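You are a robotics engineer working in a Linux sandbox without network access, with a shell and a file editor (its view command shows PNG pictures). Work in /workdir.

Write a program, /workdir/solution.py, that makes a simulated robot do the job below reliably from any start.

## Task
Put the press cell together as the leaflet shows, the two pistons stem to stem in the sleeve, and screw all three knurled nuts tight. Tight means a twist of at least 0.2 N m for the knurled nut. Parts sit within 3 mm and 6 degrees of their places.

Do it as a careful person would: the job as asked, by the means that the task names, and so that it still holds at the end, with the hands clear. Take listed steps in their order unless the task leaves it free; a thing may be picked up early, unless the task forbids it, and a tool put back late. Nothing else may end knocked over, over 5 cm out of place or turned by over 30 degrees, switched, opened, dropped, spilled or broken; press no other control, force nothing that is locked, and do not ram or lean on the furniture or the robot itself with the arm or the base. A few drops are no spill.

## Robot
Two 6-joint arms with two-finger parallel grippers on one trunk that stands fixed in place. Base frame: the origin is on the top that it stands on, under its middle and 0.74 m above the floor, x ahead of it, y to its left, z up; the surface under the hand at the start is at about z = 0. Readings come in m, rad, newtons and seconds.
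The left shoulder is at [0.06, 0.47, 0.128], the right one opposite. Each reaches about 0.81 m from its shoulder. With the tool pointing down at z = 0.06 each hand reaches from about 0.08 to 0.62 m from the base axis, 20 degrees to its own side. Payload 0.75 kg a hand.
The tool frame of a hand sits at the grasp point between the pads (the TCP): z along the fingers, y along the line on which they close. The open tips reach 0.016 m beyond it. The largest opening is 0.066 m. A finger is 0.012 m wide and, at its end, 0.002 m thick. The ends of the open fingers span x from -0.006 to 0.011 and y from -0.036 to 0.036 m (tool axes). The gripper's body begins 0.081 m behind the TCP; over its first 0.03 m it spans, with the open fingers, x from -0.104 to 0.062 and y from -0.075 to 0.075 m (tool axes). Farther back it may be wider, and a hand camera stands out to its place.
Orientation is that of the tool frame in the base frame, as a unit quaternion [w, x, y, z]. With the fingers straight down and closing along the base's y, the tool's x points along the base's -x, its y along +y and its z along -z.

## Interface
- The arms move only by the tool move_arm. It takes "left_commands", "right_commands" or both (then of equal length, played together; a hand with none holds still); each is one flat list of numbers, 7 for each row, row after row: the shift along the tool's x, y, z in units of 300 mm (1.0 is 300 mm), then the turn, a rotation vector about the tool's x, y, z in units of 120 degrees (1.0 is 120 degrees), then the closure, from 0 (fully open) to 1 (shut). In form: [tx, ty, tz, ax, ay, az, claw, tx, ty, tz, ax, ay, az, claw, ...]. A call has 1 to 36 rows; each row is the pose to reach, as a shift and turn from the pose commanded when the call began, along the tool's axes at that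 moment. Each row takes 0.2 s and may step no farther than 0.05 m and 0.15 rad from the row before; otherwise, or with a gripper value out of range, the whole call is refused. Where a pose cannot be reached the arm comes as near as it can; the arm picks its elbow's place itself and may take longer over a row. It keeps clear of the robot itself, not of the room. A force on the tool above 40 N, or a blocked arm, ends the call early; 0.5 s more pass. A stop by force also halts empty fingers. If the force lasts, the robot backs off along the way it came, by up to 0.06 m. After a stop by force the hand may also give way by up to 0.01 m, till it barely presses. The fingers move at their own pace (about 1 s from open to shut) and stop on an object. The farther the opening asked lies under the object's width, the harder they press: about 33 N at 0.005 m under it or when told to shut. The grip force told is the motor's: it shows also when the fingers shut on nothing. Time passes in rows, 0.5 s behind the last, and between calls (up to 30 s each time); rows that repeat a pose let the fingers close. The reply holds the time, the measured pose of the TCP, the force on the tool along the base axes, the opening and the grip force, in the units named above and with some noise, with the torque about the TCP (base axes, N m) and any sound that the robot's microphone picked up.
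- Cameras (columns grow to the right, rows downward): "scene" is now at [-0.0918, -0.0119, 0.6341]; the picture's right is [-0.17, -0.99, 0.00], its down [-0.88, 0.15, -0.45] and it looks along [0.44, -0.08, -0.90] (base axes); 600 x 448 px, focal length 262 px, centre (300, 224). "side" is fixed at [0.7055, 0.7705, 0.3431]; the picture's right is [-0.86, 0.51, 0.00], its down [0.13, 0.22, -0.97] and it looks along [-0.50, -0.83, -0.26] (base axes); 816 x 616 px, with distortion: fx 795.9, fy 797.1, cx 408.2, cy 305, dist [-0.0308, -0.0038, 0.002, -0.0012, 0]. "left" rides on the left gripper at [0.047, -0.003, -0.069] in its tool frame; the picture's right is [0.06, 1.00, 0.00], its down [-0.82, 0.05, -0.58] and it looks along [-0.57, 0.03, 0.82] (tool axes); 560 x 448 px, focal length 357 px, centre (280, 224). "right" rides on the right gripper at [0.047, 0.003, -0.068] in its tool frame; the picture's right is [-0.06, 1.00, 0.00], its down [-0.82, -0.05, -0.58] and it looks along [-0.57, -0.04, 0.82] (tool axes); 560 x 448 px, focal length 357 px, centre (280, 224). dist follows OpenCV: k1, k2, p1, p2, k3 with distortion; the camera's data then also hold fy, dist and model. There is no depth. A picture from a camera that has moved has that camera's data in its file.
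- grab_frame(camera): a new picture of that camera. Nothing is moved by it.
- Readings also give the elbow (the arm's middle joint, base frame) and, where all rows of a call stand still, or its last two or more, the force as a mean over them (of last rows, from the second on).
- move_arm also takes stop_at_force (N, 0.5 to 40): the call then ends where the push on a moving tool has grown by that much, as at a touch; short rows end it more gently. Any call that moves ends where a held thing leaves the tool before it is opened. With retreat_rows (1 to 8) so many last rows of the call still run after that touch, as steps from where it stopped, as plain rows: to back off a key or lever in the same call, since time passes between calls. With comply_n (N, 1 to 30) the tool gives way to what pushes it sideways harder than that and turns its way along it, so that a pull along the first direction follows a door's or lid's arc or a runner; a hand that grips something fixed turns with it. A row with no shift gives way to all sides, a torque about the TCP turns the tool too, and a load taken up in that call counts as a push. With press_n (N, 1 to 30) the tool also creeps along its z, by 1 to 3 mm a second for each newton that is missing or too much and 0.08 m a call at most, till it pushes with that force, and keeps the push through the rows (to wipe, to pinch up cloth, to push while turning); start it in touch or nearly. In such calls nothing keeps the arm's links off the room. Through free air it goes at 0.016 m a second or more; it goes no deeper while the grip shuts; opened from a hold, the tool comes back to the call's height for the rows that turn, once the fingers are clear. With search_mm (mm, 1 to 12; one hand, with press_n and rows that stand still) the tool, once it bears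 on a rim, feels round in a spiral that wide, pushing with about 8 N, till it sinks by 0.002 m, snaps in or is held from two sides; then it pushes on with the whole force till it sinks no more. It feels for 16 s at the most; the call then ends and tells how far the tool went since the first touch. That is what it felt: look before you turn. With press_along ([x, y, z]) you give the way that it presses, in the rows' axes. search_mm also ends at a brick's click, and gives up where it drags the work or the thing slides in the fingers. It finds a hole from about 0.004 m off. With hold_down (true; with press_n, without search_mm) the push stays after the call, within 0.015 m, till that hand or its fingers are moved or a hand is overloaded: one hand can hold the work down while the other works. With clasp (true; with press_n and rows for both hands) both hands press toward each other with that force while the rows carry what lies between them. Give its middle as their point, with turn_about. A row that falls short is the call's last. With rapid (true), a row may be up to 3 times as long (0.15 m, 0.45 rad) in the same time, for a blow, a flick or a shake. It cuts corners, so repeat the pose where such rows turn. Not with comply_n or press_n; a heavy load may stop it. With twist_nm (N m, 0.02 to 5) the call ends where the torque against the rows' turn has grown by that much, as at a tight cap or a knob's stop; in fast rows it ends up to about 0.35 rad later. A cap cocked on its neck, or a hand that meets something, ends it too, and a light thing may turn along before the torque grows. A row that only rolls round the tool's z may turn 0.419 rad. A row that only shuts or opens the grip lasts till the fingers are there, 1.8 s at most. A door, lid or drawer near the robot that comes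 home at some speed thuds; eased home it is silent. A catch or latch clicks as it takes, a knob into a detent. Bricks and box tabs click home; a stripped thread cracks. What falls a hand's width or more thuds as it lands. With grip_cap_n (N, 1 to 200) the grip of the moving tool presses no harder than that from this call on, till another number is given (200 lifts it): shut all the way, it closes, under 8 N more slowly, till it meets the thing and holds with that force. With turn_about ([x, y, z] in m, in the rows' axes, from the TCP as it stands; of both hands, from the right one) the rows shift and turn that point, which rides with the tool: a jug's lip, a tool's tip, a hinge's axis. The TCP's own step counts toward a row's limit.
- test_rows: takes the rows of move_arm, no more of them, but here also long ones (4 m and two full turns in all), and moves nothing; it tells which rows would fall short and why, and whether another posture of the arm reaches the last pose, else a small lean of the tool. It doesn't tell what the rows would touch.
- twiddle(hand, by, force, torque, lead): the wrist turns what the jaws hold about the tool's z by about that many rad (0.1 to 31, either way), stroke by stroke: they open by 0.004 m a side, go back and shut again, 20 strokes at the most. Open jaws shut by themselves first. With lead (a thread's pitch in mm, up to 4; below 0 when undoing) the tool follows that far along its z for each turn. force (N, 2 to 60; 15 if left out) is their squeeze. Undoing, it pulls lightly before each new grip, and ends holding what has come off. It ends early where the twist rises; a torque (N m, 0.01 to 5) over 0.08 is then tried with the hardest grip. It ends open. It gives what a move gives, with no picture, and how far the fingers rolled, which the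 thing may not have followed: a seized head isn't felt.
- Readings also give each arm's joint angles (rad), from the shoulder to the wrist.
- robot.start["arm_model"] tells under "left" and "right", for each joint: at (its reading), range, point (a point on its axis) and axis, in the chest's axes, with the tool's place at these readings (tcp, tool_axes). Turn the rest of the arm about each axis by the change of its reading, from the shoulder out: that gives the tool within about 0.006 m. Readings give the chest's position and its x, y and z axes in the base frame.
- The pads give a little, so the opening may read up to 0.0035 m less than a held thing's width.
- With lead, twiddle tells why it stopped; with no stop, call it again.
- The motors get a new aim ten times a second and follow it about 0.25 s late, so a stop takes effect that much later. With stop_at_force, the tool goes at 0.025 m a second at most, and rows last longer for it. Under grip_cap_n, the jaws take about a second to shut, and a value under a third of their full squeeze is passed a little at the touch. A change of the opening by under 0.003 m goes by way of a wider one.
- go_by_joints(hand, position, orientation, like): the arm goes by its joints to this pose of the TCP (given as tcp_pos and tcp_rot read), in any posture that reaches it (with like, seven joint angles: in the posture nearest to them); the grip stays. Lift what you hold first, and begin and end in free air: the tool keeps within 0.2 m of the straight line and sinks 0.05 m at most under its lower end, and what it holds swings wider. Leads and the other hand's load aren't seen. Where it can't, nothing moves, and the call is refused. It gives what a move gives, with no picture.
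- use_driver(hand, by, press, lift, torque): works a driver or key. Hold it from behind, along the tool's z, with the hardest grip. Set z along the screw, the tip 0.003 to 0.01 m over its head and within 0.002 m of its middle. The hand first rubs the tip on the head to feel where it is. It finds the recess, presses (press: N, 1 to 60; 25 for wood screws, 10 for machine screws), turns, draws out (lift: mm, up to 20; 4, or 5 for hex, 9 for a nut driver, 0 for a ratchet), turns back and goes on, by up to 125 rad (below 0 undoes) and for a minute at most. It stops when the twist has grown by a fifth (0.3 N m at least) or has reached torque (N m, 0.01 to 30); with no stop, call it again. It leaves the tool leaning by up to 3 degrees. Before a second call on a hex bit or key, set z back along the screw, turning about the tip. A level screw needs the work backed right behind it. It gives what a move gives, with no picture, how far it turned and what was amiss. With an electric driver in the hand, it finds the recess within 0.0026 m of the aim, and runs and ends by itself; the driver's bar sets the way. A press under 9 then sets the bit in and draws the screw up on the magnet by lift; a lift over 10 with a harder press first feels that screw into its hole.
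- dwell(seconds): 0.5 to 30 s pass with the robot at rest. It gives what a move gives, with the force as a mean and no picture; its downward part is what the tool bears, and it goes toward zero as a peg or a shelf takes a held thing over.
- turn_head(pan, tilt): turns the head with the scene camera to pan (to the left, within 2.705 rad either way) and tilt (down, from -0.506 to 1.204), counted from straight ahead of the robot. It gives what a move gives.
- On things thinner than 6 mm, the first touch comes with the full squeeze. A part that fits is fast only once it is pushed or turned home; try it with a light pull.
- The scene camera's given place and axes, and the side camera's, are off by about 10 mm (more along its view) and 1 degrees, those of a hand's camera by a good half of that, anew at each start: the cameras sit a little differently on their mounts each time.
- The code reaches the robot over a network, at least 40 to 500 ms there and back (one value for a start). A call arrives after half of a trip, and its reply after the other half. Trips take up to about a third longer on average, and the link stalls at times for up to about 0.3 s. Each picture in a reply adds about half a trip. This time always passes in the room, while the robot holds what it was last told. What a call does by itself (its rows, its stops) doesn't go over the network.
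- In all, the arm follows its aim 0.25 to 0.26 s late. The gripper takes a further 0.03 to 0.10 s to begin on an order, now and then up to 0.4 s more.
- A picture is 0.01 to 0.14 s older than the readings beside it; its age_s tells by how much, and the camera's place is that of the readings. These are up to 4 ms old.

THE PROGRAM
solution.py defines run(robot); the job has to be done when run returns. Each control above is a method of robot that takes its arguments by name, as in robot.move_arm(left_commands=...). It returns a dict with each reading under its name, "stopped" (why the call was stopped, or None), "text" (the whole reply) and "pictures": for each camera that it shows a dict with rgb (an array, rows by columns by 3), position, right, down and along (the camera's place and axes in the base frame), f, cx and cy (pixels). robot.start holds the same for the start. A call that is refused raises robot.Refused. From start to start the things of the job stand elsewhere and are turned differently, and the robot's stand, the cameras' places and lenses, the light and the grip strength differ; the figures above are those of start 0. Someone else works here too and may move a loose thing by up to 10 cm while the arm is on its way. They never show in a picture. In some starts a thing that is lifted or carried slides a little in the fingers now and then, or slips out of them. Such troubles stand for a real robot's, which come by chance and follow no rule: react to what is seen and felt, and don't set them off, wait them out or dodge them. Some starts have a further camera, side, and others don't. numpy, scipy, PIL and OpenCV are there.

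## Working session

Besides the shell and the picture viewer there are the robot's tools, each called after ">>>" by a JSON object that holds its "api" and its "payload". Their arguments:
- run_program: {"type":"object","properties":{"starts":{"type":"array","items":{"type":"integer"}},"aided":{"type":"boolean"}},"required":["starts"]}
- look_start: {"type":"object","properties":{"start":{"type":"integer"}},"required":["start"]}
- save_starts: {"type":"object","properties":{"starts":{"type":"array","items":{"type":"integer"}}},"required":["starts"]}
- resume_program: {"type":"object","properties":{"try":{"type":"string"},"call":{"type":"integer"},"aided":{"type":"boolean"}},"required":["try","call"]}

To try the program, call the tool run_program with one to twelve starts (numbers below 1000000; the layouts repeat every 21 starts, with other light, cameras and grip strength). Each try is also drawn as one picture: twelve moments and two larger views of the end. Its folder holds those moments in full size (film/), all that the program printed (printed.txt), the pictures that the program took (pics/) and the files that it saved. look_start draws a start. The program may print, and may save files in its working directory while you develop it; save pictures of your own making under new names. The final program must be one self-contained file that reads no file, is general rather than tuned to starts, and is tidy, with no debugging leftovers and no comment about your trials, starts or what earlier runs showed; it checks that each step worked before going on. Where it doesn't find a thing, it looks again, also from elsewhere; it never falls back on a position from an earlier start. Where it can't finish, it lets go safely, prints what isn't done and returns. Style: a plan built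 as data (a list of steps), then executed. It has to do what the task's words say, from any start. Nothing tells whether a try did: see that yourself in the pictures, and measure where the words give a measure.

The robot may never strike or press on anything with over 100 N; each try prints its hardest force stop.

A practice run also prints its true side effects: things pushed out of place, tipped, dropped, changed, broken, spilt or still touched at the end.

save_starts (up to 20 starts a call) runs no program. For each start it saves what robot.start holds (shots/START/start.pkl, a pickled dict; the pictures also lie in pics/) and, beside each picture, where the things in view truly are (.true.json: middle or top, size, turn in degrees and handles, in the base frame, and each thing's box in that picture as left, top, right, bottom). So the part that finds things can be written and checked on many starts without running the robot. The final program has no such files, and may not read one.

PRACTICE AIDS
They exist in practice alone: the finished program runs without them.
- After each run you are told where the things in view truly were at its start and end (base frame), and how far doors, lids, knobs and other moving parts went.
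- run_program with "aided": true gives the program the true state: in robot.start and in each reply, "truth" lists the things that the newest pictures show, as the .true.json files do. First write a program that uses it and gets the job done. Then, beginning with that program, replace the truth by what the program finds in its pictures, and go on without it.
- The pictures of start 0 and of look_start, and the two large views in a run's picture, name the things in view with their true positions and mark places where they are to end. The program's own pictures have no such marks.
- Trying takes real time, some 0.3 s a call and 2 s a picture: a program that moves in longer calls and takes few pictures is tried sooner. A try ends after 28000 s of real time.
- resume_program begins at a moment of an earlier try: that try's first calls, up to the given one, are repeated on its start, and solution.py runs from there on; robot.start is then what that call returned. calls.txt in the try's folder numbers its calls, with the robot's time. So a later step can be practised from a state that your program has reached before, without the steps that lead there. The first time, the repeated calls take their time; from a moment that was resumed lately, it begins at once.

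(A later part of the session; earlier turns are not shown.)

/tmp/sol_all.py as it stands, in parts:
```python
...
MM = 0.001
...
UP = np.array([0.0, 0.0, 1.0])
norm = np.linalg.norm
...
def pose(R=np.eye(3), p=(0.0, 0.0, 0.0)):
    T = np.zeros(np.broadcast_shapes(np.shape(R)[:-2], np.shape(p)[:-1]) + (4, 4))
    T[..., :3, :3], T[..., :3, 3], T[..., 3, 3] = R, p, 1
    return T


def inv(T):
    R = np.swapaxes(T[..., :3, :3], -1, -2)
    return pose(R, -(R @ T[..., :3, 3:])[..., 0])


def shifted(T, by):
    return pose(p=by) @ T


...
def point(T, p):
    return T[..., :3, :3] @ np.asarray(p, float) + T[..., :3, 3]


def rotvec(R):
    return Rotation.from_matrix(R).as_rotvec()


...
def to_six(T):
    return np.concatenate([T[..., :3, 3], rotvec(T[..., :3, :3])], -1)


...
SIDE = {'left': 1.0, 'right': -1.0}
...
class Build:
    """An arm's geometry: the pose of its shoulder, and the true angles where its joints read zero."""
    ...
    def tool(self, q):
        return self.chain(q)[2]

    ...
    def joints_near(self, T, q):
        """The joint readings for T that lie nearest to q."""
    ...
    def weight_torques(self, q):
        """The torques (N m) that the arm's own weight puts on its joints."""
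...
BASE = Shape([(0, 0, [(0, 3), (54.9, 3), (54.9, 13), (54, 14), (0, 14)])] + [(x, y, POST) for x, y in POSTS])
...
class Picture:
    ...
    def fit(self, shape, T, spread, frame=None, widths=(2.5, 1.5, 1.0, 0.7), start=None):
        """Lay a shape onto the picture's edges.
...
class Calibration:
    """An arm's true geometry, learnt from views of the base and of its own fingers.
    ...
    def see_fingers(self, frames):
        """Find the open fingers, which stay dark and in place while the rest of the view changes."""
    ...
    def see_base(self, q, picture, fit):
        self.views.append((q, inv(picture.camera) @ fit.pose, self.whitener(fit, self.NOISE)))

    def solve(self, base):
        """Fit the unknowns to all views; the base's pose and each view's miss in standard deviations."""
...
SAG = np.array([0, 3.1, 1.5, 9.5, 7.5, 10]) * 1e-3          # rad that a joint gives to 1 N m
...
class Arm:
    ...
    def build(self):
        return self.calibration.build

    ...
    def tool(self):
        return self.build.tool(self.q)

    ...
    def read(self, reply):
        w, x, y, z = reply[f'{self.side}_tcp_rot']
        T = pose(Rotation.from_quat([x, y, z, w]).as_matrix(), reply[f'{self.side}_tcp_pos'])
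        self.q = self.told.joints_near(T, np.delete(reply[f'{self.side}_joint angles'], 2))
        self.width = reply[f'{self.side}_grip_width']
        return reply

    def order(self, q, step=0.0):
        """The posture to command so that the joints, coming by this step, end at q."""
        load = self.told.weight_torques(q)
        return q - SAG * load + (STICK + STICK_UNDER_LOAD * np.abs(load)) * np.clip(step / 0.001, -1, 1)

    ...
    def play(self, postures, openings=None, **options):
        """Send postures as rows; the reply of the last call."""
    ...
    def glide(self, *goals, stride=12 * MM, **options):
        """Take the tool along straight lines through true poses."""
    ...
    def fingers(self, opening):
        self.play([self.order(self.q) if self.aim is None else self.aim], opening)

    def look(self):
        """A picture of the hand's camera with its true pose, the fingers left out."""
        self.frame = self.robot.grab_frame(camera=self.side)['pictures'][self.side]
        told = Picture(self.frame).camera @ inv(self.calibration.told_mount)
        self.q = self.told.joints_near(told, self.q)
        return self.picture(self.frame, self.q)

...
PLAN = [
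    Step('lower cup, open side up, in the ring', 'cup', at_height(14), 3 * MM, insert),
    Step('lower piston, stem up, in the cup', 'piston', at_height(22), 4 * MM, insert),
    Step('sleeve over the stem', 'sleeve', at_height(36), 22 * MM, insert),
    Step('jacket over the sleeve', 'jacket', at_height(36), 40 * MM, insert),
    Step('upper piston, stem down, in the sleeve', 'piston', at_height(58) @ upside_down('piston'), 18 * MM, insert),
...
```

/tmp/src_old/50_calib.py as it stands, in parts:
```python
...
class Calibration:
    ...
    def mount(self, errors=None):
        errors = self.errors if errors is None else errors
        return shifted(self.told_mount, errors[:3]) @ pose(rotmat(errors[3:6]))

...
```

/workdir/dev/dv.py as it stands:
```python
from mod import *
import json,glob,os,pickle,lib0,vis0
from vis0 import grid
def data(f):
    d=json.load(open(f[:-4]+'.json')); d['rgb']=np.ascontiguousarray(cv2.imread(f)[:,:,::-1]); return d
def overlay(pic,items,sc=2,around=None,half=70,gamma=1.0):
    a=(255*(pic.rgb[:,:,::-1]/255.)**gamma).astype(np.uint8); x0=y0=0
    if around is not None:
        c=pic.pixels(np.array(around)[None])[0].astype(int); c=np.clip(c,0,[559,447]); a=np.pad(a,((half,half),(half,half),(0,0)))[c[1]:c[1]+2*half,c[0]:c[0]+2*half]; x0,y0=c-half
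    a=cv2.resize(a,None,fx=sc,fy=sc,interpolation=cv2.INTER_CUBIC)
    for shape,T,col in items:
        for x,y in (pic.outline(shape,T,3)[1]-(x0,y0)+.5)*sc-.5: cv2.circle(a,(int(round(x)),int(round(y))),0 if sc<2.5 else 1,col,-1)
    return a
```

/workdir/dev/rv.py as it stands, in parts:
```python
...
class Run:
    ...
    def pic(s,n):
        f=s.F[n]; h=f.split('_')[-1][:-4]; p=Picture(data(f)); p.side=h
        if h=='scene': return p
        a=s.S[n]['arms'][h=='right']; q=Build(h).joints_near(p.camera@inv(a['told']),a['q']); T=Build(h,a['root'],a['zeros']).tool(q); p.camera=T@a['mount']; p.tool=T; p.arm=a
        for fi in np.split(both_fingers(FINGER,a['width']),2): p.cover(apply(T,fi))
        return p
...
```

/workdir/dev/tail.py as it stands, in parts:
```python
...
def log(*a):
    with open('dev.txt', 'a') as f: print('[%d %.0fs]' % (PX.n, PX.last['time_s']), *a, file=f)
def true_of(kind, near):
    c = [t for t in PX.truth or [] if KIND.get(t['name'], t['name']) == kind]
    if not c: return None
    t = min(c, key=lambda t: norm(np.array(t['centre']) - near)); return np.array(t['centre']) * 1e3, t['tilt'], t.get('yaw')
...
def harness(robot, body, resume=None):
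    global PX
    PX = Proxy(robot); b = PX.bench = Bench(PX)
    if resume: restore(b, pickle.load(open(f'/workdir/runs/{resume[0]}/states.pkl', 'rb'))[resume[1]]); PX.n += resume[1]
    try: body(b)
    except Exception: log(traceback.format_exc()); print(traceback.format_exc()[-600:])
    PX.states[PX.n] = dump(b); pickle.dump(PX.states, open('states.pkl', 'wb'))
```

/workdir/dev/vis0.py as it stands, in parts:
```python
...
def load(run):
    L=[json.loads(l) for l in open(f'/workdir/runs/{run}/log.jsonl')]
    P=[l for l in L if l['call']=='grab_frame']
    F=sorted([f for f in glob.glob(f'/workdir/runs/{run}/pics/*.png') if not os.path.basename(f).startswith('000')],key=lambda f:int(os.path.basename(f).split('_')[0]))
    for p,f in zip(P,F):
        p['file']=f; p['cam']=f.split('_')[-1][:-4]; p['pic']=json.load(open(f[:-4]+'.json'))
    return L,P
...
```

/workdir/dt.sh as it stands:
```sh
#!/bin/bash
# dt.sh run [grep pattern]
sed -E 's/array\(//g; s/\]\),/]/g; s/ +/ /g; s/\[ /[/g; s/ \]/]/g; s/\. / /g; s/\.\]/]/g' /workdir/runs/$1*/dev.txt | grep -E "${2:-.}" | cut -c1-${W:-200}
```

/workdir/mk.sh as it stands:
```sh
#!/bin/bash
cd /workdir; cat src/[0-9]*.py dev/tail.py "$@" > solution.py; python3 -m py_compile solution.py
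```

>>> {"api": "resume_program", "payload": {"try": "013_start3", "call": 192, "aided": true}}

```text
start 3: the program ran to its end; ended at 554 s after 75 calls; force stops 0; side effects: none; picture: runs/015_start3/film.png
truly, at the start (base frame, m): press cell base middle [0.269, -0.036, 0.062], turned -57.0 degrees; insulating cup middle [0.231, 0.08, 0.006], turned 35.0 degrees; cell piston middle [0.074, -0.061, 0.018], turned 171.0 degrees; pellet sleeve middle [0.132, 0.107, 0.02], turned -4.0 degrees; steel jacket middle [0.112, 0.269, 0.015], turned -6.0 degrees; cell piston middle [0.436, -0.277, 0.018], turned -89.0 degrees; insulating cup middle [0.346, -0.136, 0.006], turned -53.0 degrees; three-armed top plate middle [0.18, -0.255, 0.006], turned -47.0 degrees; knurled nut middle [0.284, -0.342, 0.009], turned 114.0 degrees; knurled nut middle [0.464, -0.089, 0.009], turned -31.0 degrees; knurled nut middle [0.251, -0.178, 0.009], turned -164.0 degrees; leaflet middle [0.503, 0.101, 0.133], turned -48.0 degrees
truly, at the end (base frame, m): press cell base middle [0.269, -0.036, 0.062], turned -57.0 degrees; insulating cup middle [0.269, -0.036, 0.02], turned 88.0 degrees; cell piston middle [0.269, -0.036, 0.04], turned -178.0 degrees; pellet sleeve middle [0.27, -0.037, 0.056], turned -138.0 degrees; steel jacket middle [0.27, -0.037, 0.051], turned -137.0 degrees; cell piston middle [0.27, -0.037, 0.076], turned -82.0 degrees; insulating cup middle [0.27, -0.037, 0.096], turned -63.0 degrees; three-armed top plate middle [0.278, -0.031, 0.108], turned -57.0 degrees; knurled nut middle [0.33, 0.006, 0.009], turned -82.0 degrees; knurled nut middle [0.464, -0.089, 0.009], turned -31.0 degrees; knurled nut middle [0.251, -0.178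, 0.009], turned -164.0 degrees; leaflet middle [0.503, 0.101, 0.133], turned -48.0 degrees
```

```bash
cd /workdir; W=500 ./dt.sh 015 | grep -v "^left\|^chest\|elbow\|^head"
```

```text
[194 404s] leg cup [346 -136 6] right grip 1 -15 cost 3.2 2.6 0.0 None
[194 404s] planned in 1 s
[196 411s] sight cup 0.71 102 [-0.3 -0.1 0.4] [345.7 -136.1 6.4] ([346., -136., 6] 180, -53.0)
[198 414s] sight cup 0.67 144 [-0.5 0.2 -0.3] [345.2 -135.9 6.1] ([346., -136., 6] 180, -53.0)
[201 420s] at grasp [-0.4 0.3 0.5]
[202 420s] sight cup 0.71 218 [-0.1 0 -0.4] [345.1 -135.8 5.7] ([346., -136., 6] 180, -53.0)
[205 425s] hold cup 0.65 167 [-0.2 0.6 0.1 -0.1 -0.3 0] loose 0.67 [-0.2 0.6 0.2 -0.1 -1.1 0] w 38.5
[205 425s] at [345.2 -135.1 51.8] tilt 179.4 ([345., -135., 53] 180, -53.0)
[207 430s] hold cup 0.63 165 [-0.2 0 0.2 0.2 0.1 0] loose 0.63 [-0.3 0.1 0.2 0.3 0 0.1] w 38.5
[207 430s] at [270.5 -36.2 148.3] tilt 179.7 ([271., -36., 149] 179, -63.0)
[207 430s] base 0.72 413 [-0.2 -0.4 -0.1 0 -0 -0] [269 -36.6 0.1] ([269., -36., 62] 0, -57.0)
[209 433s] hold cup 0.68 177 [-0.1 0 0.1 0.1 -0.1 0] loose 0.69 [-0.1 0 0.2 0.3 -0.5 0.1] w 38.5
[209 433s] at [270.6 -37.9 103.5] tilt 179.7 ([271., -38., 104] 180, -63.0)
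[209 433s] base 0.71 694 [0.1 0.1 -0.1 0 -0 0.1] [269.1 -36.5 -0] ([269., -36., 62] 0, -57.0)
[210 436s] settled [-0.4 0.1 6.3]
[211 439s] pushed -4 [-0.2 -0.1 -0.8] [-1.3, -3.9, 0.7]
[216 447s] base 0.69 476 [0 0.2 0.2 0 0 0.1] [269.2 -36.3 0.2] ([269., -36., 62] 0, -57.0)
[216 447s] seated? 0.60 96 free 0.72 [-1.1 -0.2 1.7 0.2 -1.3 0] ([270., -37., 96] 180, -63.0) ([269., -36., 62] 0, -57.0)
[216 447s] leg plate [172.5 -262 0] right grip 0 10 cost 3.4 2.2 0.0 None
[216 447s] planned in 0 s
[218 452s] sight plate 0.77 335 [1.1 0.3 -0.2] [173.7 -261.7 -0.2] ([180., -255., 6] 0, -47.0)
[220 455s] sight plate 0.72 179 [-0.2 -0.2 -0.1] [173.4 -261.9 -0.3] ([180., -255., 6] 0, -47.0)
[222 460s] at grasp [-0.6 0.2 -0.2]
[223 460s] sight plate 0.69 247 [-0.3 -0.1 -0.1] [173.1 -262.1 -0.4] ([180., -255., 6] 0, -47.0)
[226 464s] hold plate 0.86 116 [-0.2 0.5 -0.2 0.1 -0 0.1] loose 0.88 [-0.1 0.5 -0.3 0.2 -0.1 0.2] w 21.3
[226 464s] at [174.9 -262.1 44.8] tilt 0.1 ([181., -255., 51] 0, -46.0)
[228 468s] hold plate 0.78 116 [0.1 0.1 -0.2 0.1 0 -0] loose 0.79 [0.2 0.1 -0.4 0.1 -0.1 -0.1] w 21.3
[228 468s] at [270.2 -37.3 141] tilt 0.1 ([278., -31., 146] 0, -57.0)
[228 468s] base 0.62 332 [0 0.1 -0 -0 0 -0] [269.2 -36.2 0.2] ([269., -36., 62] 0, -57.0)
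[230 472s] hold plate 0.77 114 [0 0 -0 0.1 -0 -0.1] loose 0.78 [0.1 0.1 -0.2 0.2 -0.2 -0.4] w 21.3
[230 472s] at [270.8 -37.5 127.2] tilt 0.0 ([279., -32., 133] 0, -57.0)
[230 472s] base 0.60 313 [0.2 0 -0 0 0 0.1] [269.4 -36.2 0.1] ([269., -36., 62] 0, -57.0)
[234 479s] settled [0.3 0.4 23.6]
[235 482s] pushed 14 [-1.4 -0.4 11.9] [-3.7, -6.6, -5.8]
[236 484s] pushed -2 [-1.6 -0.1 0.3] [-0.1, 2.0, 1.5]
[241 491s] base 0.65 463 [-0 -0.3 -0.1 -0 0 -0.3] [269.4 -36.5 -0] ([269., -36., 62] 0, -57.0)
[241 491s] seated? 0.72 250 free 0.78 [0.4 1.1 -1 0.3 -0.7 -0.1] ([278., -31., 108] 0, -57.0) ([269., -36., 62] 0, -57.0)
[241 491s] leg nut [284 -342 9] right grip 0 0 cost 2.1 2.3 0.0 None
[243 498s] sight nut 0.78 62 [-0.8 -0.3 -0.2] [283.2 -342.3 8.8] ([284., -342., 9] 0, 114.0)
[245 500s] sight nut 0.73 68 [0.6 0.1 -0.6] [283.7 -342.2 8.1] ([284., -342., 9] 0, 114.0)
[247 505s] at grasp [-0.5 0.1 -0.6]
[248 505s] sight nut 0.54 103 [-0.6 -0.3 0.1] [283.1 -342.6 8.3] ([284., -342., 9] 0, 114.0)
[251 510s] hold nut 0.57 54 [-0.9 0.5 1.2 -0.1 0.3 -0] loose 0.64 [-1.2 0.4 1.7 -0.1 0.5 -0.1] w 24.3
[251 510s] at [285.1 -340.3 51.8] tilt 0.3 ([285., -340., 54] 0, 114.0)
[253 514s] hold nut 0.63 53 [-0.2 -0.1 0.5 -0 -0 0] loose 0.66 [-0.4 -0.1 0.8 0.3 -0.2 0] w 24.3
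[253 514s] at [308.1 -12.1 149.1] tilt 0.3 ([308., -12., 151] 1, 143.0)
[253 514s] base 0.29 270 [-0.5 -0.1 -0.1 0 0 -0.6] [268.9 -36.5 -0.1] ([269., -36., 62] 0, -57.0)
[255 517s] hold nut 0.63 54 [-0 -0.1 0.1 -0.1 -0.3 0] loose 0.66 [0.1 -0.1 -0 -0.6 -0.7 0] w 24.3
[255 517s] at [308.3 -13.1 137.1] tilt 0.5 ([308., -14., 139] 0, 143.0)
[255 517s] base 0.23 250 [-0.2 -2.5 -0.1 0 -0.1 -1.3] [269.2 -39 -0.1] ([269., -36., 62] 0, -57.0)
[258 523s] settled [0.3 -0.3 12.4]
[259 523s] hold nut 0.65 54 [0 0 -0 -0.1 0 -0] loose 0.65 [0.1 0 -0.2 -0.3 0.1 -0] w 24.3
[259 523s] at [308.1 -13.8 136] tilt 0.4 ([308., -14., 137] 0, 142.0)
[259 523s] base 0.25 256 [0.1 -2.2 -0.1 0 0 -1.2] [269.5 -38.7 -0.1] ([269., -36., 62] 0, -57.0)
[260 526s] pushed 5 [0.7 -0.7 8.9] [2.1, 2.2, 2.7]
[261 526s] hold nut 0.62 54 [-0 -0 0 -0.1 0.2 0] loose 0.62 [0.1 -0 -0.3 -0.5 0.2 0] w 24.3
[261 526s] at [308.6 -13.9 131.9] tilt 0.1 ([308., -14., 134] 0, 142.0)
[261 526s] base 0.27 256 [-0.2 -1.8 -0 0 0 -1.6] [269.2 -38.3 -0] ([269., -36., 62] 0, -57.0)
[262 548s] twiddle STOPPED the grip shut on nothing
[263 548s] time_s: 548.2
right_tcp_pos: [0.3082, -0.0096, 0.1508]
right_tcp_rot: [0.01, 0.757, 0.653, 0.013]
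right_wrist_force: [1.2, 1.4, 0.9]
right_mean force: [0.67, 1.22, 0.49]
right_moment: [-0.18, 0.06, 0.01]
right_grip_width: 0.0
right_gripper_force: 9.8
right_joint angles: [1.087, 0.606, 0.0, 0.932, -0.03, 1.587, 2.805]
heard: thud
fingers rolled: 2.618
strokes: 2
stopped: the grip shut on nothing [1.1 0.6 0.9 -0 1.6 2.8] [1.5 2.1 10.8] ([330., 6., 9] 180, -82.0) ([269., -36., 62] 0, -57.0)
[264 551s] twiddle STOPPED the jaws are shut, and hold nothing
[265 551s] time_s: 550.9
right_tcp_pos: [0.3083, -0.0095, 0.1509]
right_tcp_rot: [0.011, 0.757, 0.653, 0.014]
right_wrist_force: [0.8, 0.8, 0.5]
right_mean force: [0.64, 1.17, 0.15]
right_moment: [-0.13, 0.09, -0.01]
right_grip_width: 0.0
right_gripper_force: 10.0
right_joint angles: [1.087, 0.606, 0.0, 0.932, -0.03, 1.585, 2.805]
fingers rolled: 0.0
strokes: 0
stopped: the jaws are shut, and hold nothing [1.1 0.6 0.9 -0 1.6 2.8] [1.6 2.2 10.9] ([330., 6., 9] 180, -82.0) ([269., -36., 62] 0, -57.0)
[266 554s] twiddle STOPPED the jaws are shut, and hold nothing
[267 554s] time_s: 553.7
right_tcp_pos: [0.3084, -0.0095, 0.151]
right_tcp_rot: [0.011, 0.757, 0.653, 0.014]
right_wrist_force: [0.1, 1.1, -0.1]
right_mean force: [0.53, 1.13, 0.39]
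right_moment: [-0.08, 0.04, 0.0]
right_grip_width: 0.0
right_gripper_force: 10.4
right_joint angles: [1.087, 0.606, 0.0, 0.932, -0.03, 1.585, 2.805]
fingers rolled: 0.0
strokes: 0
stopped: the jaws are shut, and hold nothing [1.1 0.6 0.9 -0 1.6 2.8] [1.7 2.2 11] ([330., 6., 9] 180, -82.0) ([269., -36., 62] 0, -57.0)
```

```bash
cd /workdir/dev && COLS=3 timeout 100 python3 rv.py 015 216 241 248 253 261 263; cd ..; python3 - <<'EOF'
import json
for l in map(json.loads,open('/workdir/runs/015_start3/log.jsonl')):
    if l['n'] in (258,260,262): print(l['n'],l['right_joint angles'],l['right_tcp_pos'])
EOF
```

```text
258 [1.082, 0.606, 0.0, 0.929, -0.019, 1.599, 0.044] [0.3083, -0.0112, 0.1524]
260 [1.084, 0.606, 0.0, 0.941, -0.026, 1.587, 0.044] [0.3086, -0.0115, 0.1488]
262 [1.087, 0.606, 0.0, 0.932, -0.03, 1.587, 2.805] [0.3082, -0.0096, 0.1508]
```

View /workdir/v/a.png

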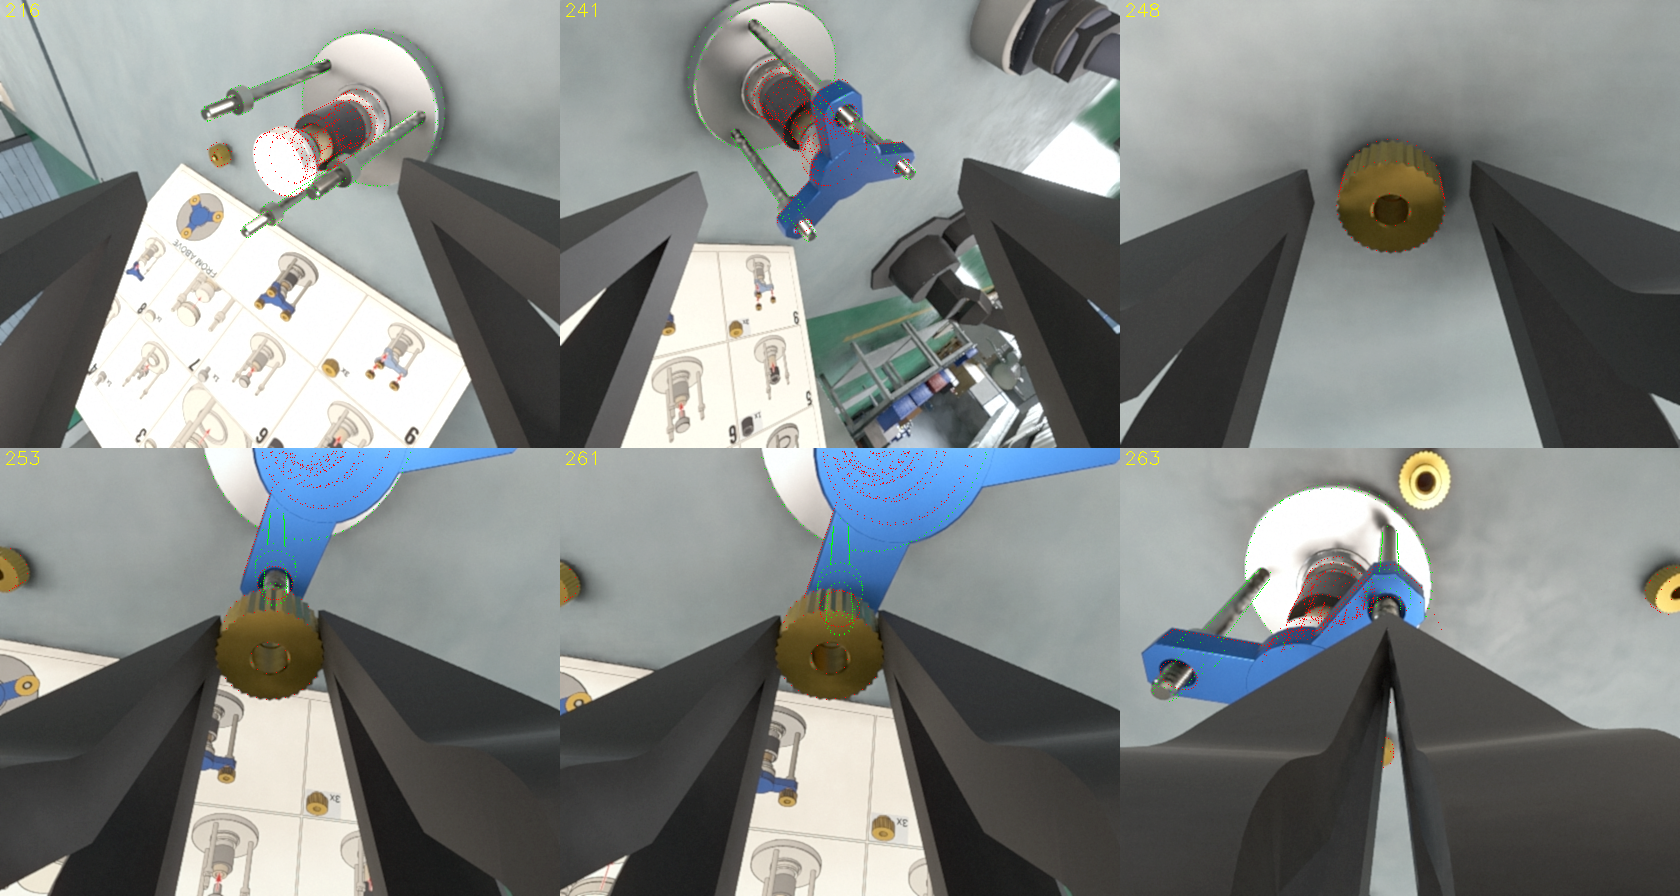

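```bash
cd /workdir && cat > dev/e10.py <<'EOF'
def body(b):
    a = b.arms[1]; seat = b.base @ PLAN[7].seat
    def st(t, r):
        a.look(); log(t, 'q5 %.2f' % a.q[5], (point(a.tool @ a.hold, [0, 0, 0]) - seat[:3, 3]) * 1e3, r['right_wrist_force'], r['right_moment'], 'w %.1f' % (a.width * 1e3), r.get('heard'), true_of('nut', a.tool[:3, 3]), true_of('press cell base', a.tool[:3, 3]))
    def roll(to, down, opening=None, **kw):
        n = int(abs(to - a.q[5]) / 0.14) + 1
        g = a.build.joints_near(shifted(a.tool, -down * UP), a.q); g[5] = to
        qs = np.linspace(a.q, g, n + 1)[1:]
        return a.play(list(a.order(qs, g - a.q)) + [a.order(g, g - a.q)], opening, **kw)
    st('back', roll(-2.8, 0))
    for to in (-2, -1, 0, 1.4, 2.8): st('fwd', roll(to, 2 * MM))
    st('pull', a.glide(shifted(a.tool, 4 * MM * UP), stride=2 * MM))
    st('rest', a.play([a.order(a.q)] * 2))
    a.fingers(0.034); st('back', roll(-2.8, 0)); a.fingers(0); st('fwd', roll(2.8, 1 * MM))
    for by in (12, 31):
        r = a.read(PX.twiddle(hand=a.side, by=by, lead=1.25, torque=0.3)); st('tw', r); log(r['text'].split('right_elbow')[1])
def run(robot): harness(robot, body, ('015_start3', 261))
EOF
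./mk.sh dev/e10.py
```

```text
(no output)
```

>>> {"api": "resume_program", "payload": {"try": "015_start3", "call": 261, "aided": true}}

```text
start 3: the program ran to its end; ended at 583 s after 30 calls; force stops 0; side effects: none; picture: runs/016_start3/film.png
truly, at the start (base frame, m): press cell base middle [0.269, -0.036, 0.062], turned -57.0 degrees; insulating cup middle [0.231, 0.08, 0.006], turned 35.0 degrees; cell piston middle [0.074, -0.061, 0.018], turned 171.0 degrees; pellet sleeve middle [0.132, 0.107, 0.02], turned -4.0 degrees; steel jacket middle [0.112, 0.269, 0.015], turned -6.0 degrees; cell piston middle [0.436, -0.277, 0.018], turned -89.0 degrees; insulating cup middle [0.346, -0.136, 0.006], turned -53.0 degrees; three-armed top plate middle [0.18, -0.255, 0.006], turned -47.0 degrees; knurled nut middle [0.284, -0.342, 0.009], turned 114.0 degrees; knurled nut middle [0.464, -0.089, 0.009], turned -31.0 degrees; knurled nut middle [0.251, -0.178, 0.009], turned -164.0 degrees; leaflet middle [0.503, 0.101, 0.133], turned -48.0 degrees
truly, at the end (base frame, m): press cell base middle [0.269, -0.036, 0.062], turned -57.0 degrees; insulating cup middle [0.269, -0.036, 0.02], turned 88.0 degrees; cell piston middle [0.269, -0.036, 0.04], turned -178.0 degrees; pellet sleeve middle [0.27, -0.037, 0.056], turned -138.0 degrees; steel jacket middle [0.27, -0.037, 0.051], turned -137.0 degrees; cell piston middle [0.27, -0.037, 0.076], turned -82.0 degrees; insulating cup middle [0.27, -0.037, 0.096], turned -63.0 degrees; three-armed top plate middle [0.278, -0.031, 0.108], turned -57.0 degrees; knurled nut middle [0.336, 0.0, 0.009], turned -161.0 degrees; knurled nut middle [0.464, -0.089, 0.009], turned -31.0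 degrees; knurled nut middle [0.251, -0.178, 0.009], turned -164.0 degrees; leaflet middle [0.503, 0.101, 0.133], turned -48.0 degrees
```

```bash
cd /workdir; W=500 ./dt.sh 016 | grep -v "^left\|^chest\|elbow\|^head"
```

```text
[265 533s] back q5 -2.80 [3.5 0.4 9.4] [5.8, 11.6, 3.4] [-0.33, 0.04, -0.01] w 24.3 None ([311., -13., 134] 1, -55.0) ([269., -36., 62] 0, -57.0)
[267 535s] fwd q5 -2.00 [4.3 1.1 11.6] [-3.8, -7.2, -4.0] [0.09, 0.04, 0.04] w 24.3 None ([311., -13., 137] 1, -101.0) ([269., -36., 62] 0, -57.0)
[269 538s] fwd q5 -1.00 [6.1 1.8 14.8] [5.1, 7.9, 3.3] [-0.27, 0.13, 0.02] w 24.3 None ([312., -12., 140] 1, -158.0) ([269., -36., 62] 0, -57.0)
[271 542s] fwd q5 0.00 [6.3 1.7 15.1] [-1.1, -0.8, -3.3] [0.27, -0.05, 0.04] w 24.3 None ([312., -12., 140] 1, 144.0) ([269., -36., 62] 0, -57.0)
[273 545s] fwd q5 1.40 [6 1.3 12.2] [6.6, 13.1, 3.5] [-0.2, 0.17, 0.05] w 24.3 None ([312., -11., 137] 2, 64.0) ([269., -36., 62] 0, -57.0)
[275 549s] fwd q5 2.80 [6 1.4 9.2] [5.3, 8.4, 1.8] [-0.28, 0.06, 0.03] w 24.3 None ([313., -12., 134] 2, -16.0) ([269., -36., 62] 0, -57.0)
[277 551s] pull q5 2.80 [7.1 3.6 17.7] [2.5, 5.6, 2.5] [-0.22, 0.13, 0.0] w 24.3 None ([314., -9., 143] 3, -16.0) ([269., -36., 62] 0, -57.0)
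[279 553s] rest q5 2.80 [7.4 4.2 20.1] [-6.3, -12.4, -6.5] [0.26, -0.17, 0.0] w 24.3 None ([314., -9., 145] 3, -16.0) ([269., -36., 62] 0, -57.0)
[283 565s] back q5 -2.80 [7.3 5.4 21.7] [-3.2, -4.1, -2.3] [0.06, -0.12, -0.02] w 34.3 None ([336., 0., 9] 180, -161.0) ([269., -36., 62] 0, -57.0)
[287 577s] fwd q5 2.80 [6.5 4.8 22.7] [0.7, 1.1, -0.9] [0.07, -0.03, 0.03] w 0.0 None ([336., 0., 9] 180, -161.0) ([269., -36., 62] 0, -57.0)
[288 579s] twiddle STOPPED the jaws are shut, and hold nothing
[289 579s] tw q5 2.80 [6.4 4.8 22.9] [0.9, 2.3, -0.1] [0.04, 0.04, 0.03] w 0.0 None ([336., 0., 9] 180, -161.0) ([269., -36., 62] 0, -57.0)
[289 579s] : [0.162, -0.2771, 0.342]
fingers rolled: 0.0
strokes: 0
stopped: the jaws are shut, and hold nothing
[290 582s] twiddle STOPPED the jaws are shut, and hold nothing
[291 582s] tw q5 2.80 [6.5 4.8 23.2] [0.9, 2.8, 0.3] [0.04, 0.01, 0.0] w 0.0 None ([336., 0., 9] 180, -161.0) ([269., -36., 62] 0, -57.0)
[291 582s] : [0.1619, -0.277, 0.343]
fingers rolled: 0.0
strokes: 0
stopped: the jaws are shut, and hold nothing
```

```bash
cd /workdir/dev && cat > t29.py <<'EOF'
from rv import *
import sys
np.set_printoptions(precision=1)
r=Run(sys.argv[1]); prev=None
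for n in range(int(sys.argv[2]),int(sys.argv[3])):
    l=r.L.get(n)
    if not l or l['call']=='grab_frame': continue
    h='left' if 'left_commands' in l['kw'] or l['kw'].get('hand')=='left' else 'right'
    a=r.S[n]['arms'][h=='right']; q=a['q']; B=Build(h); tau=B.weight_torques(q)
    if a['aim'] is None: continue
    print(n,l['by'][-2:],list(l['kw'].values())[0],'%.1f'%l['time_s'],'q-aim-sag',(q-a['aim']-SAG*tau)*1e3,'dq',None if prev is None else (q-prev)[:5]*1e3,'tau',tau[1:3]); prev=q
EOF
timeout 100 python3 t29.py 015 250 262; timeout 100 python3 t29.py 016 262 288
```

```text
250 ['glide', 'play'] 6 509.5 q-aim-sag [ 1.8  5.3 -4.6  4.7 -1.3 -3.8] dq None tau [3.7 3.5]
252 ['follow', 'play'] 16 514.2 q-aim-sag [ 1.4  1.8 -6.9 -1.5  0.3 -3.7] dq [  547.4   780.4 -1451.2    -0.1   661.4] tau [9.1 4.2]
254 ['glide', 'play'] 5 517.1 q-aim-sag [-0.7 -0.9  2.6  1.  -3.5 -4.7] dq [ -1.9  -7.2  54.6   2.2 -44. ] tau [9.1 4.2]
256 ['settle', 'play'] 4 519.6 q-aim-sag [ 2.2 -0.9 -1.4  0.1  2.7  2.9] dq [-0.8  1.1 -1.4  7.6  4.9] tau [9.1 4.2]
257 ['settle', 'play'] 4 521.2 q-aim-sag [-0.2 -0.5 -0.3  3.9  0.8 -0.2] dq [-0.2 -0.5  4.6 -1.1 -5.8] tau [9.1 4.2]
258 ['settle', 'play'] 4 522.9 q-aim-sag [ 0.1 -1.3  2.  -2.  -1.9 -0. ] dq [ 0.1 -1.3  2.  -5.5 -1.9] tau [9.1 4.2]
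260 ['glide', 'play'] 7 526.0 q-aim-sag [-0.5 -6.4 -1.7 -3.   3.1  0.3] dq [  2.   -1.3  14.4  -7.2 -13.2] tau [9.1 4.2]
264 ['roll', 'play'] 22 532.7 q-aim-sag [ 0.9  0.1 -3.2 -0.1  0.3  5. ] dq None tau [8.8 3.9]
266 ['roll', 'play'] 7 535.4 q-aim-sag [ 0.3 -2.8 -4.5  0.9  6.1 -0.8] dq [ 0.8 -1.3 -5.3 -1.4  1.4] tau [8.9 4. ]
268 ['roll', 'play'] 9 538.5 q-aim-sag [ 1.  -1.2 -6.8 -0.6  2.9  0. ] dq [-0.3  0.2 -9.9 -2.5 -0.4] tau [9.  4.2]
270 ['roll', 'play'] 9 541.5 q-aim-sag [ 1.7  3.7 -3.2  1.7  2.2  0.8] dq [-1.5 -1.6  1.5 -0.1 -3.8] tau [9.1 4.2]
272 ['roll', 'play'] 11 545.1 q-aim-sag [ 0.7  8.5 -6.1  1.5  3.6 -4.8] dq [-1.3 -0.8  7.7 -0.  -6.3] tau [9.  4.1]
274 ['roll', 'play'] 11 548.6 q-aim-sag [-1.   6.1 -3.4  1.1  3.8 -3.1] dq [ -0.1  -2.4  17.4  -1.  -11.3] tau [8.8 3.9]
276 ['glide', 'play'] 6 551.4 q-aim-sag [-0.6 -6.9 -6.8 -0.3  6.1 -1.6] dq [  1.7   2.7 -36.7  -3.   26.7] tau [8.8 3.9]
278 ['body', 'play'] 2 553.1 q-aim-sag [-1.8 -6.1  2.4  1.7  1.7 -1.6] dq [ 0.   1.  -5.9 -0.3 -1.4] tau [8.8 3.9]
280 ['fingers', 'play'] 1 554.8 q-aim-sag [-2.2 -8.1  5.   2.8 -1.5 -0.3] dq [-0.3 -2.1  2.6  1.1 -3.2] tau [8.8 3.9]
281 ['roll', 'play'] 36 562.9 q-aim-sag [ 0.3 -2.2  1.5  3.9 -2.   7.6] dq [ 0.3 -2.2  1.5  3.8 -2. ] tau [8.9 4. ]
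282 ['roll', 'play'] 6 564.9 q-aim-sag [ 0.9  0.  -4.1  2.4  2.3  6.1] dq [ 0.6  2.2 -5.6 -1.4  4.3] tau [8.8 3.9]
284 ['fingers', 'play'] 1 566.8 q-aim-sag [ 0.8  0.8 -6.4  2.4  3.8  5.9] dq [-0.1  0.8 -2.4  0.   1.6] tau [8.8 3.9]
285 ['roll', 'play'] 36 574.8 q-aim-sag [-0.2  2.9 -6.   1.9  4.8 -9.9] dq [-0.2 -5.   6.   1.9 -2.2] tau [8.8 4. ]
286 ['roll', 'play'] 5 576.6 q-aim-sag [ 0.2  4.5 -9.4  0.6  6.3 -1.8] dq [ 0.4  1.5 -3.  -1.2  1.2] tau [8.8 3.9]
```

```bash
cd /workdir/dev && cat > t30.py <<'EOF'
from rv import *
np.set_printoptions(precision=1)
for name,rng in (('015',range(243,262)),('016',range(264,288))):
    r=Run(name)
    for n in rng:
        l=r.L[n]
        if l['call']=='grab_frame': print(n,'after the call:',(r.S[n]['arms'][1]['q']-r.S[n-1]['arms'][1]['q'])*1e3, 'idle left', (np.array(r.L[n-1].get('left_joint angles',[0]*7))*1e3), r.L[n-1].get('left_wrist_force'))
EOF
timeout 100 python3 t30.py; grep -n "27[5-9]\|28[01]" ../runs/016_start3/calls.txt | tail -7
```

```text
243 after the call: [-2.3  0.5 -0.7 -0.3 -0.1 -3.5] idle left [ 204. -600.    0. 1700.    0. 1698.    3.] [0.7, -0.1, -0.4]
245 after the call: [-1.9  0.1 -0.8 -1.4 -0.5 -1.4] idle left [ 204. -600.    0. 1700.    0. 1698.    3.] [-0.6, -0.1, -0.5]
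248 after the call: [-4.6  0.7 -1.2 -0.4 -0.2 -3.5] idle left [ 204. -600.    0. 1700.    0. 1698.    3.] [-0.5, 0.2, -0.2]
251 after the call: [-3.2  1.9 -1.5 -1.5 -0.9 -2.2] idle left [ 204. -600.    0. 1700.    0. 1698.    3.] [-0.4, -1.0, -0.2]
253 after the call: [-2.8  1.1 -0.2  0.   1.  -2.3] idle left [ 204. -600.    0. 1700.    0. 1698.    3.] [-0.1, 0.3, 0.2]
255 after the call: [-3.   2.  -4.   0.1  2.2 -2.9] idle left [ 204. -600.    0. 1700.    0. 1698.    3.] [-0.7, 0.4, -0.5]
259 after the call: [-2.3  1.4 -3.  -1.3  2.4 -1.9] idle left [ 204. -600.    0. 1700.    0. 1698.    3.] [-0.5, 0.7, -0.6]
261 after the call: [-2.4  2.6 -3.9 -0.9  2.4 -2.7] idle left [ 204. -600.    0. 1700.    0. 1698.    3.] [-0.8, -0.4, 0.6]
265 after the call: [  0.6   9.8 -16.6  -2.3   6.   -1.9] idle left [ 204. -600.    0. 1700.    0. 1698.    3.] [-0.1, 0.1, 0.2]
267 after the call: [ -1.3  11.4 -19.   -2.    7.4  -1.6] idle left [ 204. -600.    0. 1700.    0. 1698.    3.] [-0.4, 0.3, 0.0]
269 after the call: [ -3.1   6.4 -11.4  -1.7   4.8  -4.1] idle left [ 204. -600.    0. 1700.    0. 1698.    3.] [0.2, 0.2, 0.2]
271 after the call: [-1.9  1.2 -2.2 -1.5  0.9 -2.6] idle left [ 204. -600.    0. 1700.    0. 1698.    3.] [-0.3, 0.9, 0.5]
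273 after the call: [ 1.  -0.9  5.  -2.2 -4.4  1.3] idle left [ 204. -600.    0. 1700.    0. 1698.    3.] [0.3, -0.3, -0.5]
275 after the call: [  2.3   8.9 -15.2  -2.7   6.6   2.5] idle left [ 204. -600.    0. 1700.    0. 1698.    3.] [-0.5, 1.3, 0.7]
277 after the call: [ 1.8  7.2 -8.3 -2.  -3.1  1.6] idle left [ 204. -600.    0. 1700.    0. 1698.    3.] [0.4, 0.2, -0.2]
279 after the call: [  1.7   6.3 -10.6  -1.6   2.6   1.4] idle left [ 204. -600.    0. 1700.    0. 1698.    3.] [-0.8, -0.4, -0.1]
283 after the call: [  0.8  10.2 -17.6  -2.3   5.9  -1.1] idle left [ 204. -600.    0. 1700.    0. 1698.    3.] [-0.1, 0.5, -0.7]
287 after the call: [ 1.4  5.6 -9.1 -1.8  2.   0.3] idle left [ 204. -600.    0. 1700.    0. 1698.    3.] [-0.8, -0.5, 0.6]
275:275 548.9 s grab_frame
276:276 551.4 s move_arm
277:277 551.6 s grab_frame
278:278 553.1 s move_arm
279:279 553.4 s grab_frame
280:280 554.8 s move_arm
281:281 562.9 s move_arm
```

```bash
cd /workdir/dev && cat > t30.py <<'EOF'
from rv import *
np.set_printoptions(precision=2)
for name in ('010','011','013','015','016','012_start6','012_start8','012_start11','012_start12','012_start19'):
    r=Run(name)
    for h in SIDE:
        D=[];M=[];M2=[]; B=Build(h)
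        for n,l in r.L.items():
            if h+'_commands' in l['kw']:
                T=B.tool(np.delete(l[h+'_joint angles'],2)); w,x,y,z=l[h+'_tcp_rot']; T2=pose(Rotation.from_quat([x,y,z,w]).as_matrix(),l[h+'_tcp_pos'])
                D.append(np.r_[T2[:3,3]-T[:3,3],rotvec(T2[:3,:3]@T[:3,:3].T)]*1e3)
                if n+1 in r.F and h in r.F[n+1]:
                    d=json.load(open(r.F[n+1][:-4]+'.json')); C=pose(Rotation.from_matrix(np.array([d['right'],d['down'],d['along']]).T).as_matrix(),d['position']); M.append(to_six(inv(T)@C)*1e3); M2.append(to_six(inv(T2)@C)*1e3)
        if len(M)>2: print(name,h,'tcp-FK',np.mean(D,0)[:3],np.std(D,0)[:3],'mount',np.mean(M,0)[:3],np.std(M,0)[:3],np.std(M2,0)[:3],'told',r.S[max(r.S)]['arms'][h=='right']['told'][:3,3]*1e3)
EOF
timeout 100 python3 t30.py
```

```text
010 left tcp-FK [ 0.17  0.1  -0.01] [0.22 0.23 0.34] mount [ 46.82  -2.79 -68.22] [0.41 0.51 0.28] [0.45 0.56 0.29] told [ 47.44  -2.91 -67.95]
010 right tcp-FK [ 0.15 -0.17  0.01] [0.27 0.17 0.3 ] mount [ 47.06   3.25 -67.36] [0.56 0.78 0.38] [0.52 0.78 0.29] told [ 46.14   3.78 -67.76]
011 left tcp-FK [-0.01 -0.04 -0.06] [0.36 0.23 0.35] mount [ 46.86  -2.84 -68.21] [0.52 0.49 0.28] [0.44 0.4  0.17] told [ 47.44  -2.91 -67.95]
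011 right tcp-FK [0.1  0.1  0.16] [0.23 0.24 0.34] mount [ 47.31   1.81 -67.44] [0.21 0.2  0.1 ] [0.17 0.11 0.17] told [ 46.14   3.78 -67.76]
013 right tcp-FK [-0.03  0.01  0.05] [0.27 0.28 0.32] mount [ 46.19   3.06 -67.99] [0.69 0.41 0.73] [0.66 0.48 0.65] told [ 46.14   3.78 -67.76]
015 right tcp-FK [0.02 0.07 0.01] [0.22 0.23 0.35] mount [ 45.96   2.37 -67.85] [0.5  0.62 0.42] [0.47 0.59 0.26] told [ 46.14   3.78 -67.76]
016 right tcp-FK [ 0.1   0.02 -0.02] [0.26 0.19 0.23] mount [ 47.66   2.95 -67.41] [0.81 0.84 0.37] [0.79 0.72 0.42] told [ 46.14   3.78 -67.76]
012_start6 left tcp-FK [-0.12 -0.09 -0.1 ] [0.48 0.18 0.3 ] mount [ 46.82  -2.78 -68.02] [0.6  0.45 0.23] [0.26 0.28 0.17] told [ 47.69  -2.62 -68.99]
012_start6 right tcp-FK [-0.02  0.06 -0.02] [0.2  0.22 0.3 ] mount [ 47.07   3.43 -67.9 ] [0.69 1.04 0.53] [0.67 0.97 0.47] told [ 46.78   4.08 -67.82]
012_start8 left tcp-FK [ 0.02 -0.03 -0.06] [0.23 0.21 0.32] mount [ 46.95  -2.91 -68.19] [0.29 0.52 0.28] [0.22 0.44 0.18] told [ 46.74  -2.51 -67.86]
012_start8 right tcp-FK [0.1  0.11 0.27] [0.26 0.28 0.39] mount [ 47.4    2.64 -68.4 ] [0.84 0.7  0.76] [0.98 0.82 0.77] told [ 47.64   2.16 -67.64]
012_start11 left tcp-FK [ 0.02  0.03 -0.01] [0.16 0.23 0.27] mount [ 47.07  -2.88 -68.1 ] [0.47 0.35 0.35] [0.47 0.34 0.37] told [ 47.11  -2.89 -67.84]
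012_start11 right tcp-FK [-0.16  0.08  0.07] [0.27 0.24 0.36] mount [ 46.76   2.61 -67.85] [1.1  0.68 0.57] [1.28 0.66 0.71] told [ 45.59   3.37 -67.77]
012_start12 left tcp-FK [-0.03 -0.01  0.03] [0.19 0.25 0.35] mount [ 46.93  -2.73 -68.31] [0.52 0.66 0.67] [0.48 0.64 0.54] told [ 47.43  -3.22 -67.08]
012_start12 right tcp-FK [0.05 0.1  0.01] [0.25 0.21 0.29] mount [ 47.07   2.59 -67.63] [1.21 0.77 0.67] [1.28 0.81 0.55] told [ 45.1    3.3  -67.25]
012_start19 left tcp-FK [ 0.02 -0.04 -0.03] [0.28 0.24 0.26] mount [ 46.71  -3.   -67.92] [0.2  0.38 0.15] [0.23 0.35 0.17] told [ 46.9   -3.87 -67.97]
012_start19 right tcp-FK [0.01 0.08 0.04] [0.26 0.22 0.22] mount [ 46.97   3.46 -67.56] [0.62 0.84 0.62] [0.53 0.81 0.52] told [ 47.64   3.86 -67.65]
```

```bash
cd /workdir/dev && cat > t30.py <<'EOF'
from rv import *
np.set_printoptions(precision=2)
for names in (('010','011','013','015','016'),('012_start6',),('012_start8',),('012_start11',),('012_start12',),('012_start19',)):
    for h in SIDE:
        A=[];Y=[];O=[];Q=[]; B=Build(h)
        for name in names:
          r=Run(name)
          for n,l in r.L.items():
            if h+'_commands' in l['kw'] and n+1 in r.F and h in r.F[n+1]:
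                w,x,y,z=l[h+'_tcp_rot']; T=pose(Rotation.from_quat([x,y,z,w]).as_matrix(),l[h+'_tcp_pos'])
                d=json.load(open(r.F[n+1][:-4]+'.json')); C=pose(Rotation.from_matrix(np.array([d['right'],d['down'],d['along']]).T).as_matrix(),d['position'])
                A.append(np.c_[T[:3,:3],np.eye(3)]); Y.append(C[:3,3]-T[:3,3]); O.append(rotvec(T[:3,:3].T@C[:3,:3]))
        x=np.linalg.lstsq(np.vstack(A),np.concatenate(Y),rcond=None)[0]; res=(np.vstack(A)@x-np.concatenate(Y)).reshape(-1,3)
        print(name,h,len(Y),x*1e3,'res',res.std(0)*1e3,np.abs(res).max()*1e3,'rot sd mrad',np.std(O,0)*1e3)
print(d)
EOF
timeout 100 python3 t30.py
```

```text
016 left 39 [ 47.05  -2.75 -68.53  -0.43  -0.15  -0.47] res [0.15 0.18 0.14] 0.5631657814861905 rot sd mrad [1.79 1.59 1.05]
016 right 65 [ 47.03   2.8  -68.45   0.99   0.72  -0.78] res [0.16 0.18 0.27] 0.9662757190172511 rot sd mrad [1.19 1.59 1.09]
012_start6 left 9 [ 46.83  -2.9  -68.05  -0.29   0.01  -0.04] res [0.16 0.13 0.22] 0.47044963124331585 rot sd mrad [2.44 1.97 1.54]
012_start6 right 17 [ 46.93   2.82 -68.56   0.64   1.11  -0.76] res [0.15 0.14 0.13] 0.29824647740123167 rot sd mrad [1.97 1.51 1.06]
012_start8 left 9 [ 47.02  -2.8  -68.53   0.33   0.21  -0.39] res [0.17 0.14 0.21] 0.41989649308261934 rot sd mrad [1.02 0.79 0.8 ]
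012_start8 right 17 [ 47.1    2.83 -68.5   -0.74  -0.85  -0.84] res [0.21 0.19 0.56] 2.092767670154795 rot sd mrad [2.05 0.73 1.66]
012_start11 left 14 [ 47.    -2.79 -68.46  -0.54  -0.02  -0.45] res [0.18 0.16 0.15] 0.4699471375830544 rot sd mrad [1.24 0.83 1.16]
012_start11 right 12 [ 47.06   2.81 -68.7    1.3    0.71  -1.01] res [0.16 0.17 0.12] 0.4442094565675625 rot sd mrad [1.7  0.67 0.78]
012_start12 left 10 [ 46.98  -2.73 -68.61  -0.53  -0.08  -0.69] res [0.17 0.19 0.47] 0.9063134092268388 rot sd mrad [1.6  1.49 0.78]
012_start12 right 16 [ 47.16   2.92 -68.55   1.48   0.28  -1.02] res [0.18 0.19 0.17] 0.45042786132315493 rot sd mrad [1.59 1.64 1.22]
012_start19 left 10 [ 47.02  -2.82 -68.4    0.03  -0.48  -0.34] res [0.12 0.1  0.13] 0.2559212026259153 rot sd mrad [1.42 2.49 1.12]
012_start19 right 16 [ 47.02   2.81 -68.44  -0.51   1.16  -0.81] res [0.12 0.16 0.18] 0.34900898954981496 rot sd mrad [1.48 1.91 0.82]
{'position': [0.1068, -0.2634, 0.0501], 'right': [-0.9763, 0.2111, 0.0472], 'down': [0.0497, 0.0066, 0.9987], 'along': [0.2105, 0.9775, -0.0169], 'f': 357.4, 'cx': 280.0, 'cy': 224.0, 'age_s': 0.032}
```

```bash
cd /workdir/dev && cat > t31.py <<'EOF'
from rv import *
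np.set_printoptions(precision=2)
for name in ('010','012_start6','012_start8','012_start11','012_start12','012_start19'):
    r=Run(name); S=r.S[max(r.S)]
    for h in SIDE:
        a=S['arms'][h=='right']; B=Build(h); V=[]
        for n,f in r.F.items():
            if h in f and 'calibrate' in r.L[n]['by']:
                p=r.pic(n); fit=p.fit(BASE,S['base'],[.02]*3+[.05]*3,widths=(4,3,2,1.2,.8,.7)); V.append((r.S[n]['arms'][h=='right']['q'],r.S[n-1]['arms'][h=='right']['q'],p,fit,data(f)))
        out=[]
        for i in (0,1):
            c=Calibration(h,a['told']); c.see_fingers([v[4] for v in V])
            for v in V: c.see_base(v[i],v[2],v[3])
            base,m=c.solve(S['base']); e=np.array([point(c.build.tool(v[0])@c.mount@v[1],.06*UP)-point(base,.06*UP) for v in c.views])*1e3
            out.append('rms %.2f max %.2f miss %.1f'%(np.sqrt((e**2).sum(1).mean()),norm(e,axis=1).max(),m.mean()))
        print(name,h,'camera:',out[0],'| reply:',out[1])
EOF
timeout 500 python3 t31.py
```

```text
010 left camera: rms 6.43 max 11.78 miss 19.6 | reply: rms 6.35 max 11.82 miss 19.5
010 right camera: rms 0.38 max 0.54 miss 1.6 | reply: rms 0.60 max 0.88 miss 1.9
012_start6 left camera: rms 12.70 max 19.15 miss 24.2 | reply: rms 11.98 max 17.55 miss 24.3
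012_start6 right camera: rms 1.79 max 3.69 miss 10.1 | reply: rms 1.60 max 3.27 miss 9.6
012_start8 left camera: rms 0.36 max 0.58 miss 1.5 | reply: rms 0.44 max 0.79 miss 1.6
012_start8 right camera: rms 7.58 max 12.18 miss 16.3 | reply: rms 7.19 max 11.35 miss 15.9
012_start11 left camera: rms 1.61 max 3.57 miss 8.2 | reply: rms 1.75 max 3.97 miss 7.9
012_start11 right camera: rms 10.21 max 17.21 miss 30.1 | reply: rms 10.22 max 16.17 miss 30.8
012_start12 left camera: rms 3.96 max 9.94 miss 10.3 | reply: rms 3.69 max 9.31 miss 10.2
012_start12 right camera: rms 1.36 max 3.17 miss 6.6 | reply: rms 1.57 max 3.90 miss 6.4
012_start19 left camera: rms 3.54 max 5.72 miss 24.1 | reply: rms 3.58 max 5.56 miss 23.9
012_start19 right camera: rms 1.46 max 2.86 miss 9.2 | reply: rms 1.47 max 2.82 miss 9.3
```

```bash
cd /workdir/dev && sed -i "s/p=r.pic(n); fit=/p=r.pic(n); p.camera=Build(h,a['root'],a['zeros']).tool(r.S[n]['arms'][h=='right']['q'])@a['mount']; fit=/" t31.py && timeout 500 python3 t31.py
```

```text
010 left camera: rms 0.59 max 1.02 miss 1.9 | reply: rms 0.67 max 0.99 miss 2.3
010 right camera: rms 0.36 max 0.54 miss 1.5 | reply: rms 0.57 max 0.78 miss 1.8
012_start6 left camera: rms 1.42 max 3.04 miss 2.3 | reply: rms 1.08 max 2.18 miss 2.4
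012_start6 right camera: rms 0.79 max 1.28 miss 2.5 | reply: rms 0.67 max 1.19 miss 2.2
012_start8 left camera: rms 0.41 max 0.57 miss 1.7 | reply: rms 0.49 max 0.92 miss 1.7
012_start8 right camera: rms 0.48 max 0.98 miss 1.3 | reply: rms 0.78 max 1.13 miss 2.4
012_start11 left camera: rms 0.40 max 0.59 miss 1.3 | reply: rms 0.35 max 0.52 miss 1.2
012_start11 right camera: rms 0.59 max 1.04 miss 1.9 | reply: rms 0.40 max 0.55 miss 1.6
012_start12 left camera: rms 0.61 max 0.95 miss 1.8 | reply: rms 0.51 max 0.94 miss 1.5
012_start12 right camera: rms 0.65 max 0.95 miss 2.2 | reply: rms 0.45 max 0.67 miss 1.8
012_start19 left camera: rms 0.92 max 1.48 miss 2.4 | reply: rms 1.03 max 1.70 miss 2.7
012_start19 right camera: rms 0.53 max 0.93 miss 1.9 | reply: rms 0.50 max 0.77 miss 1.8
```

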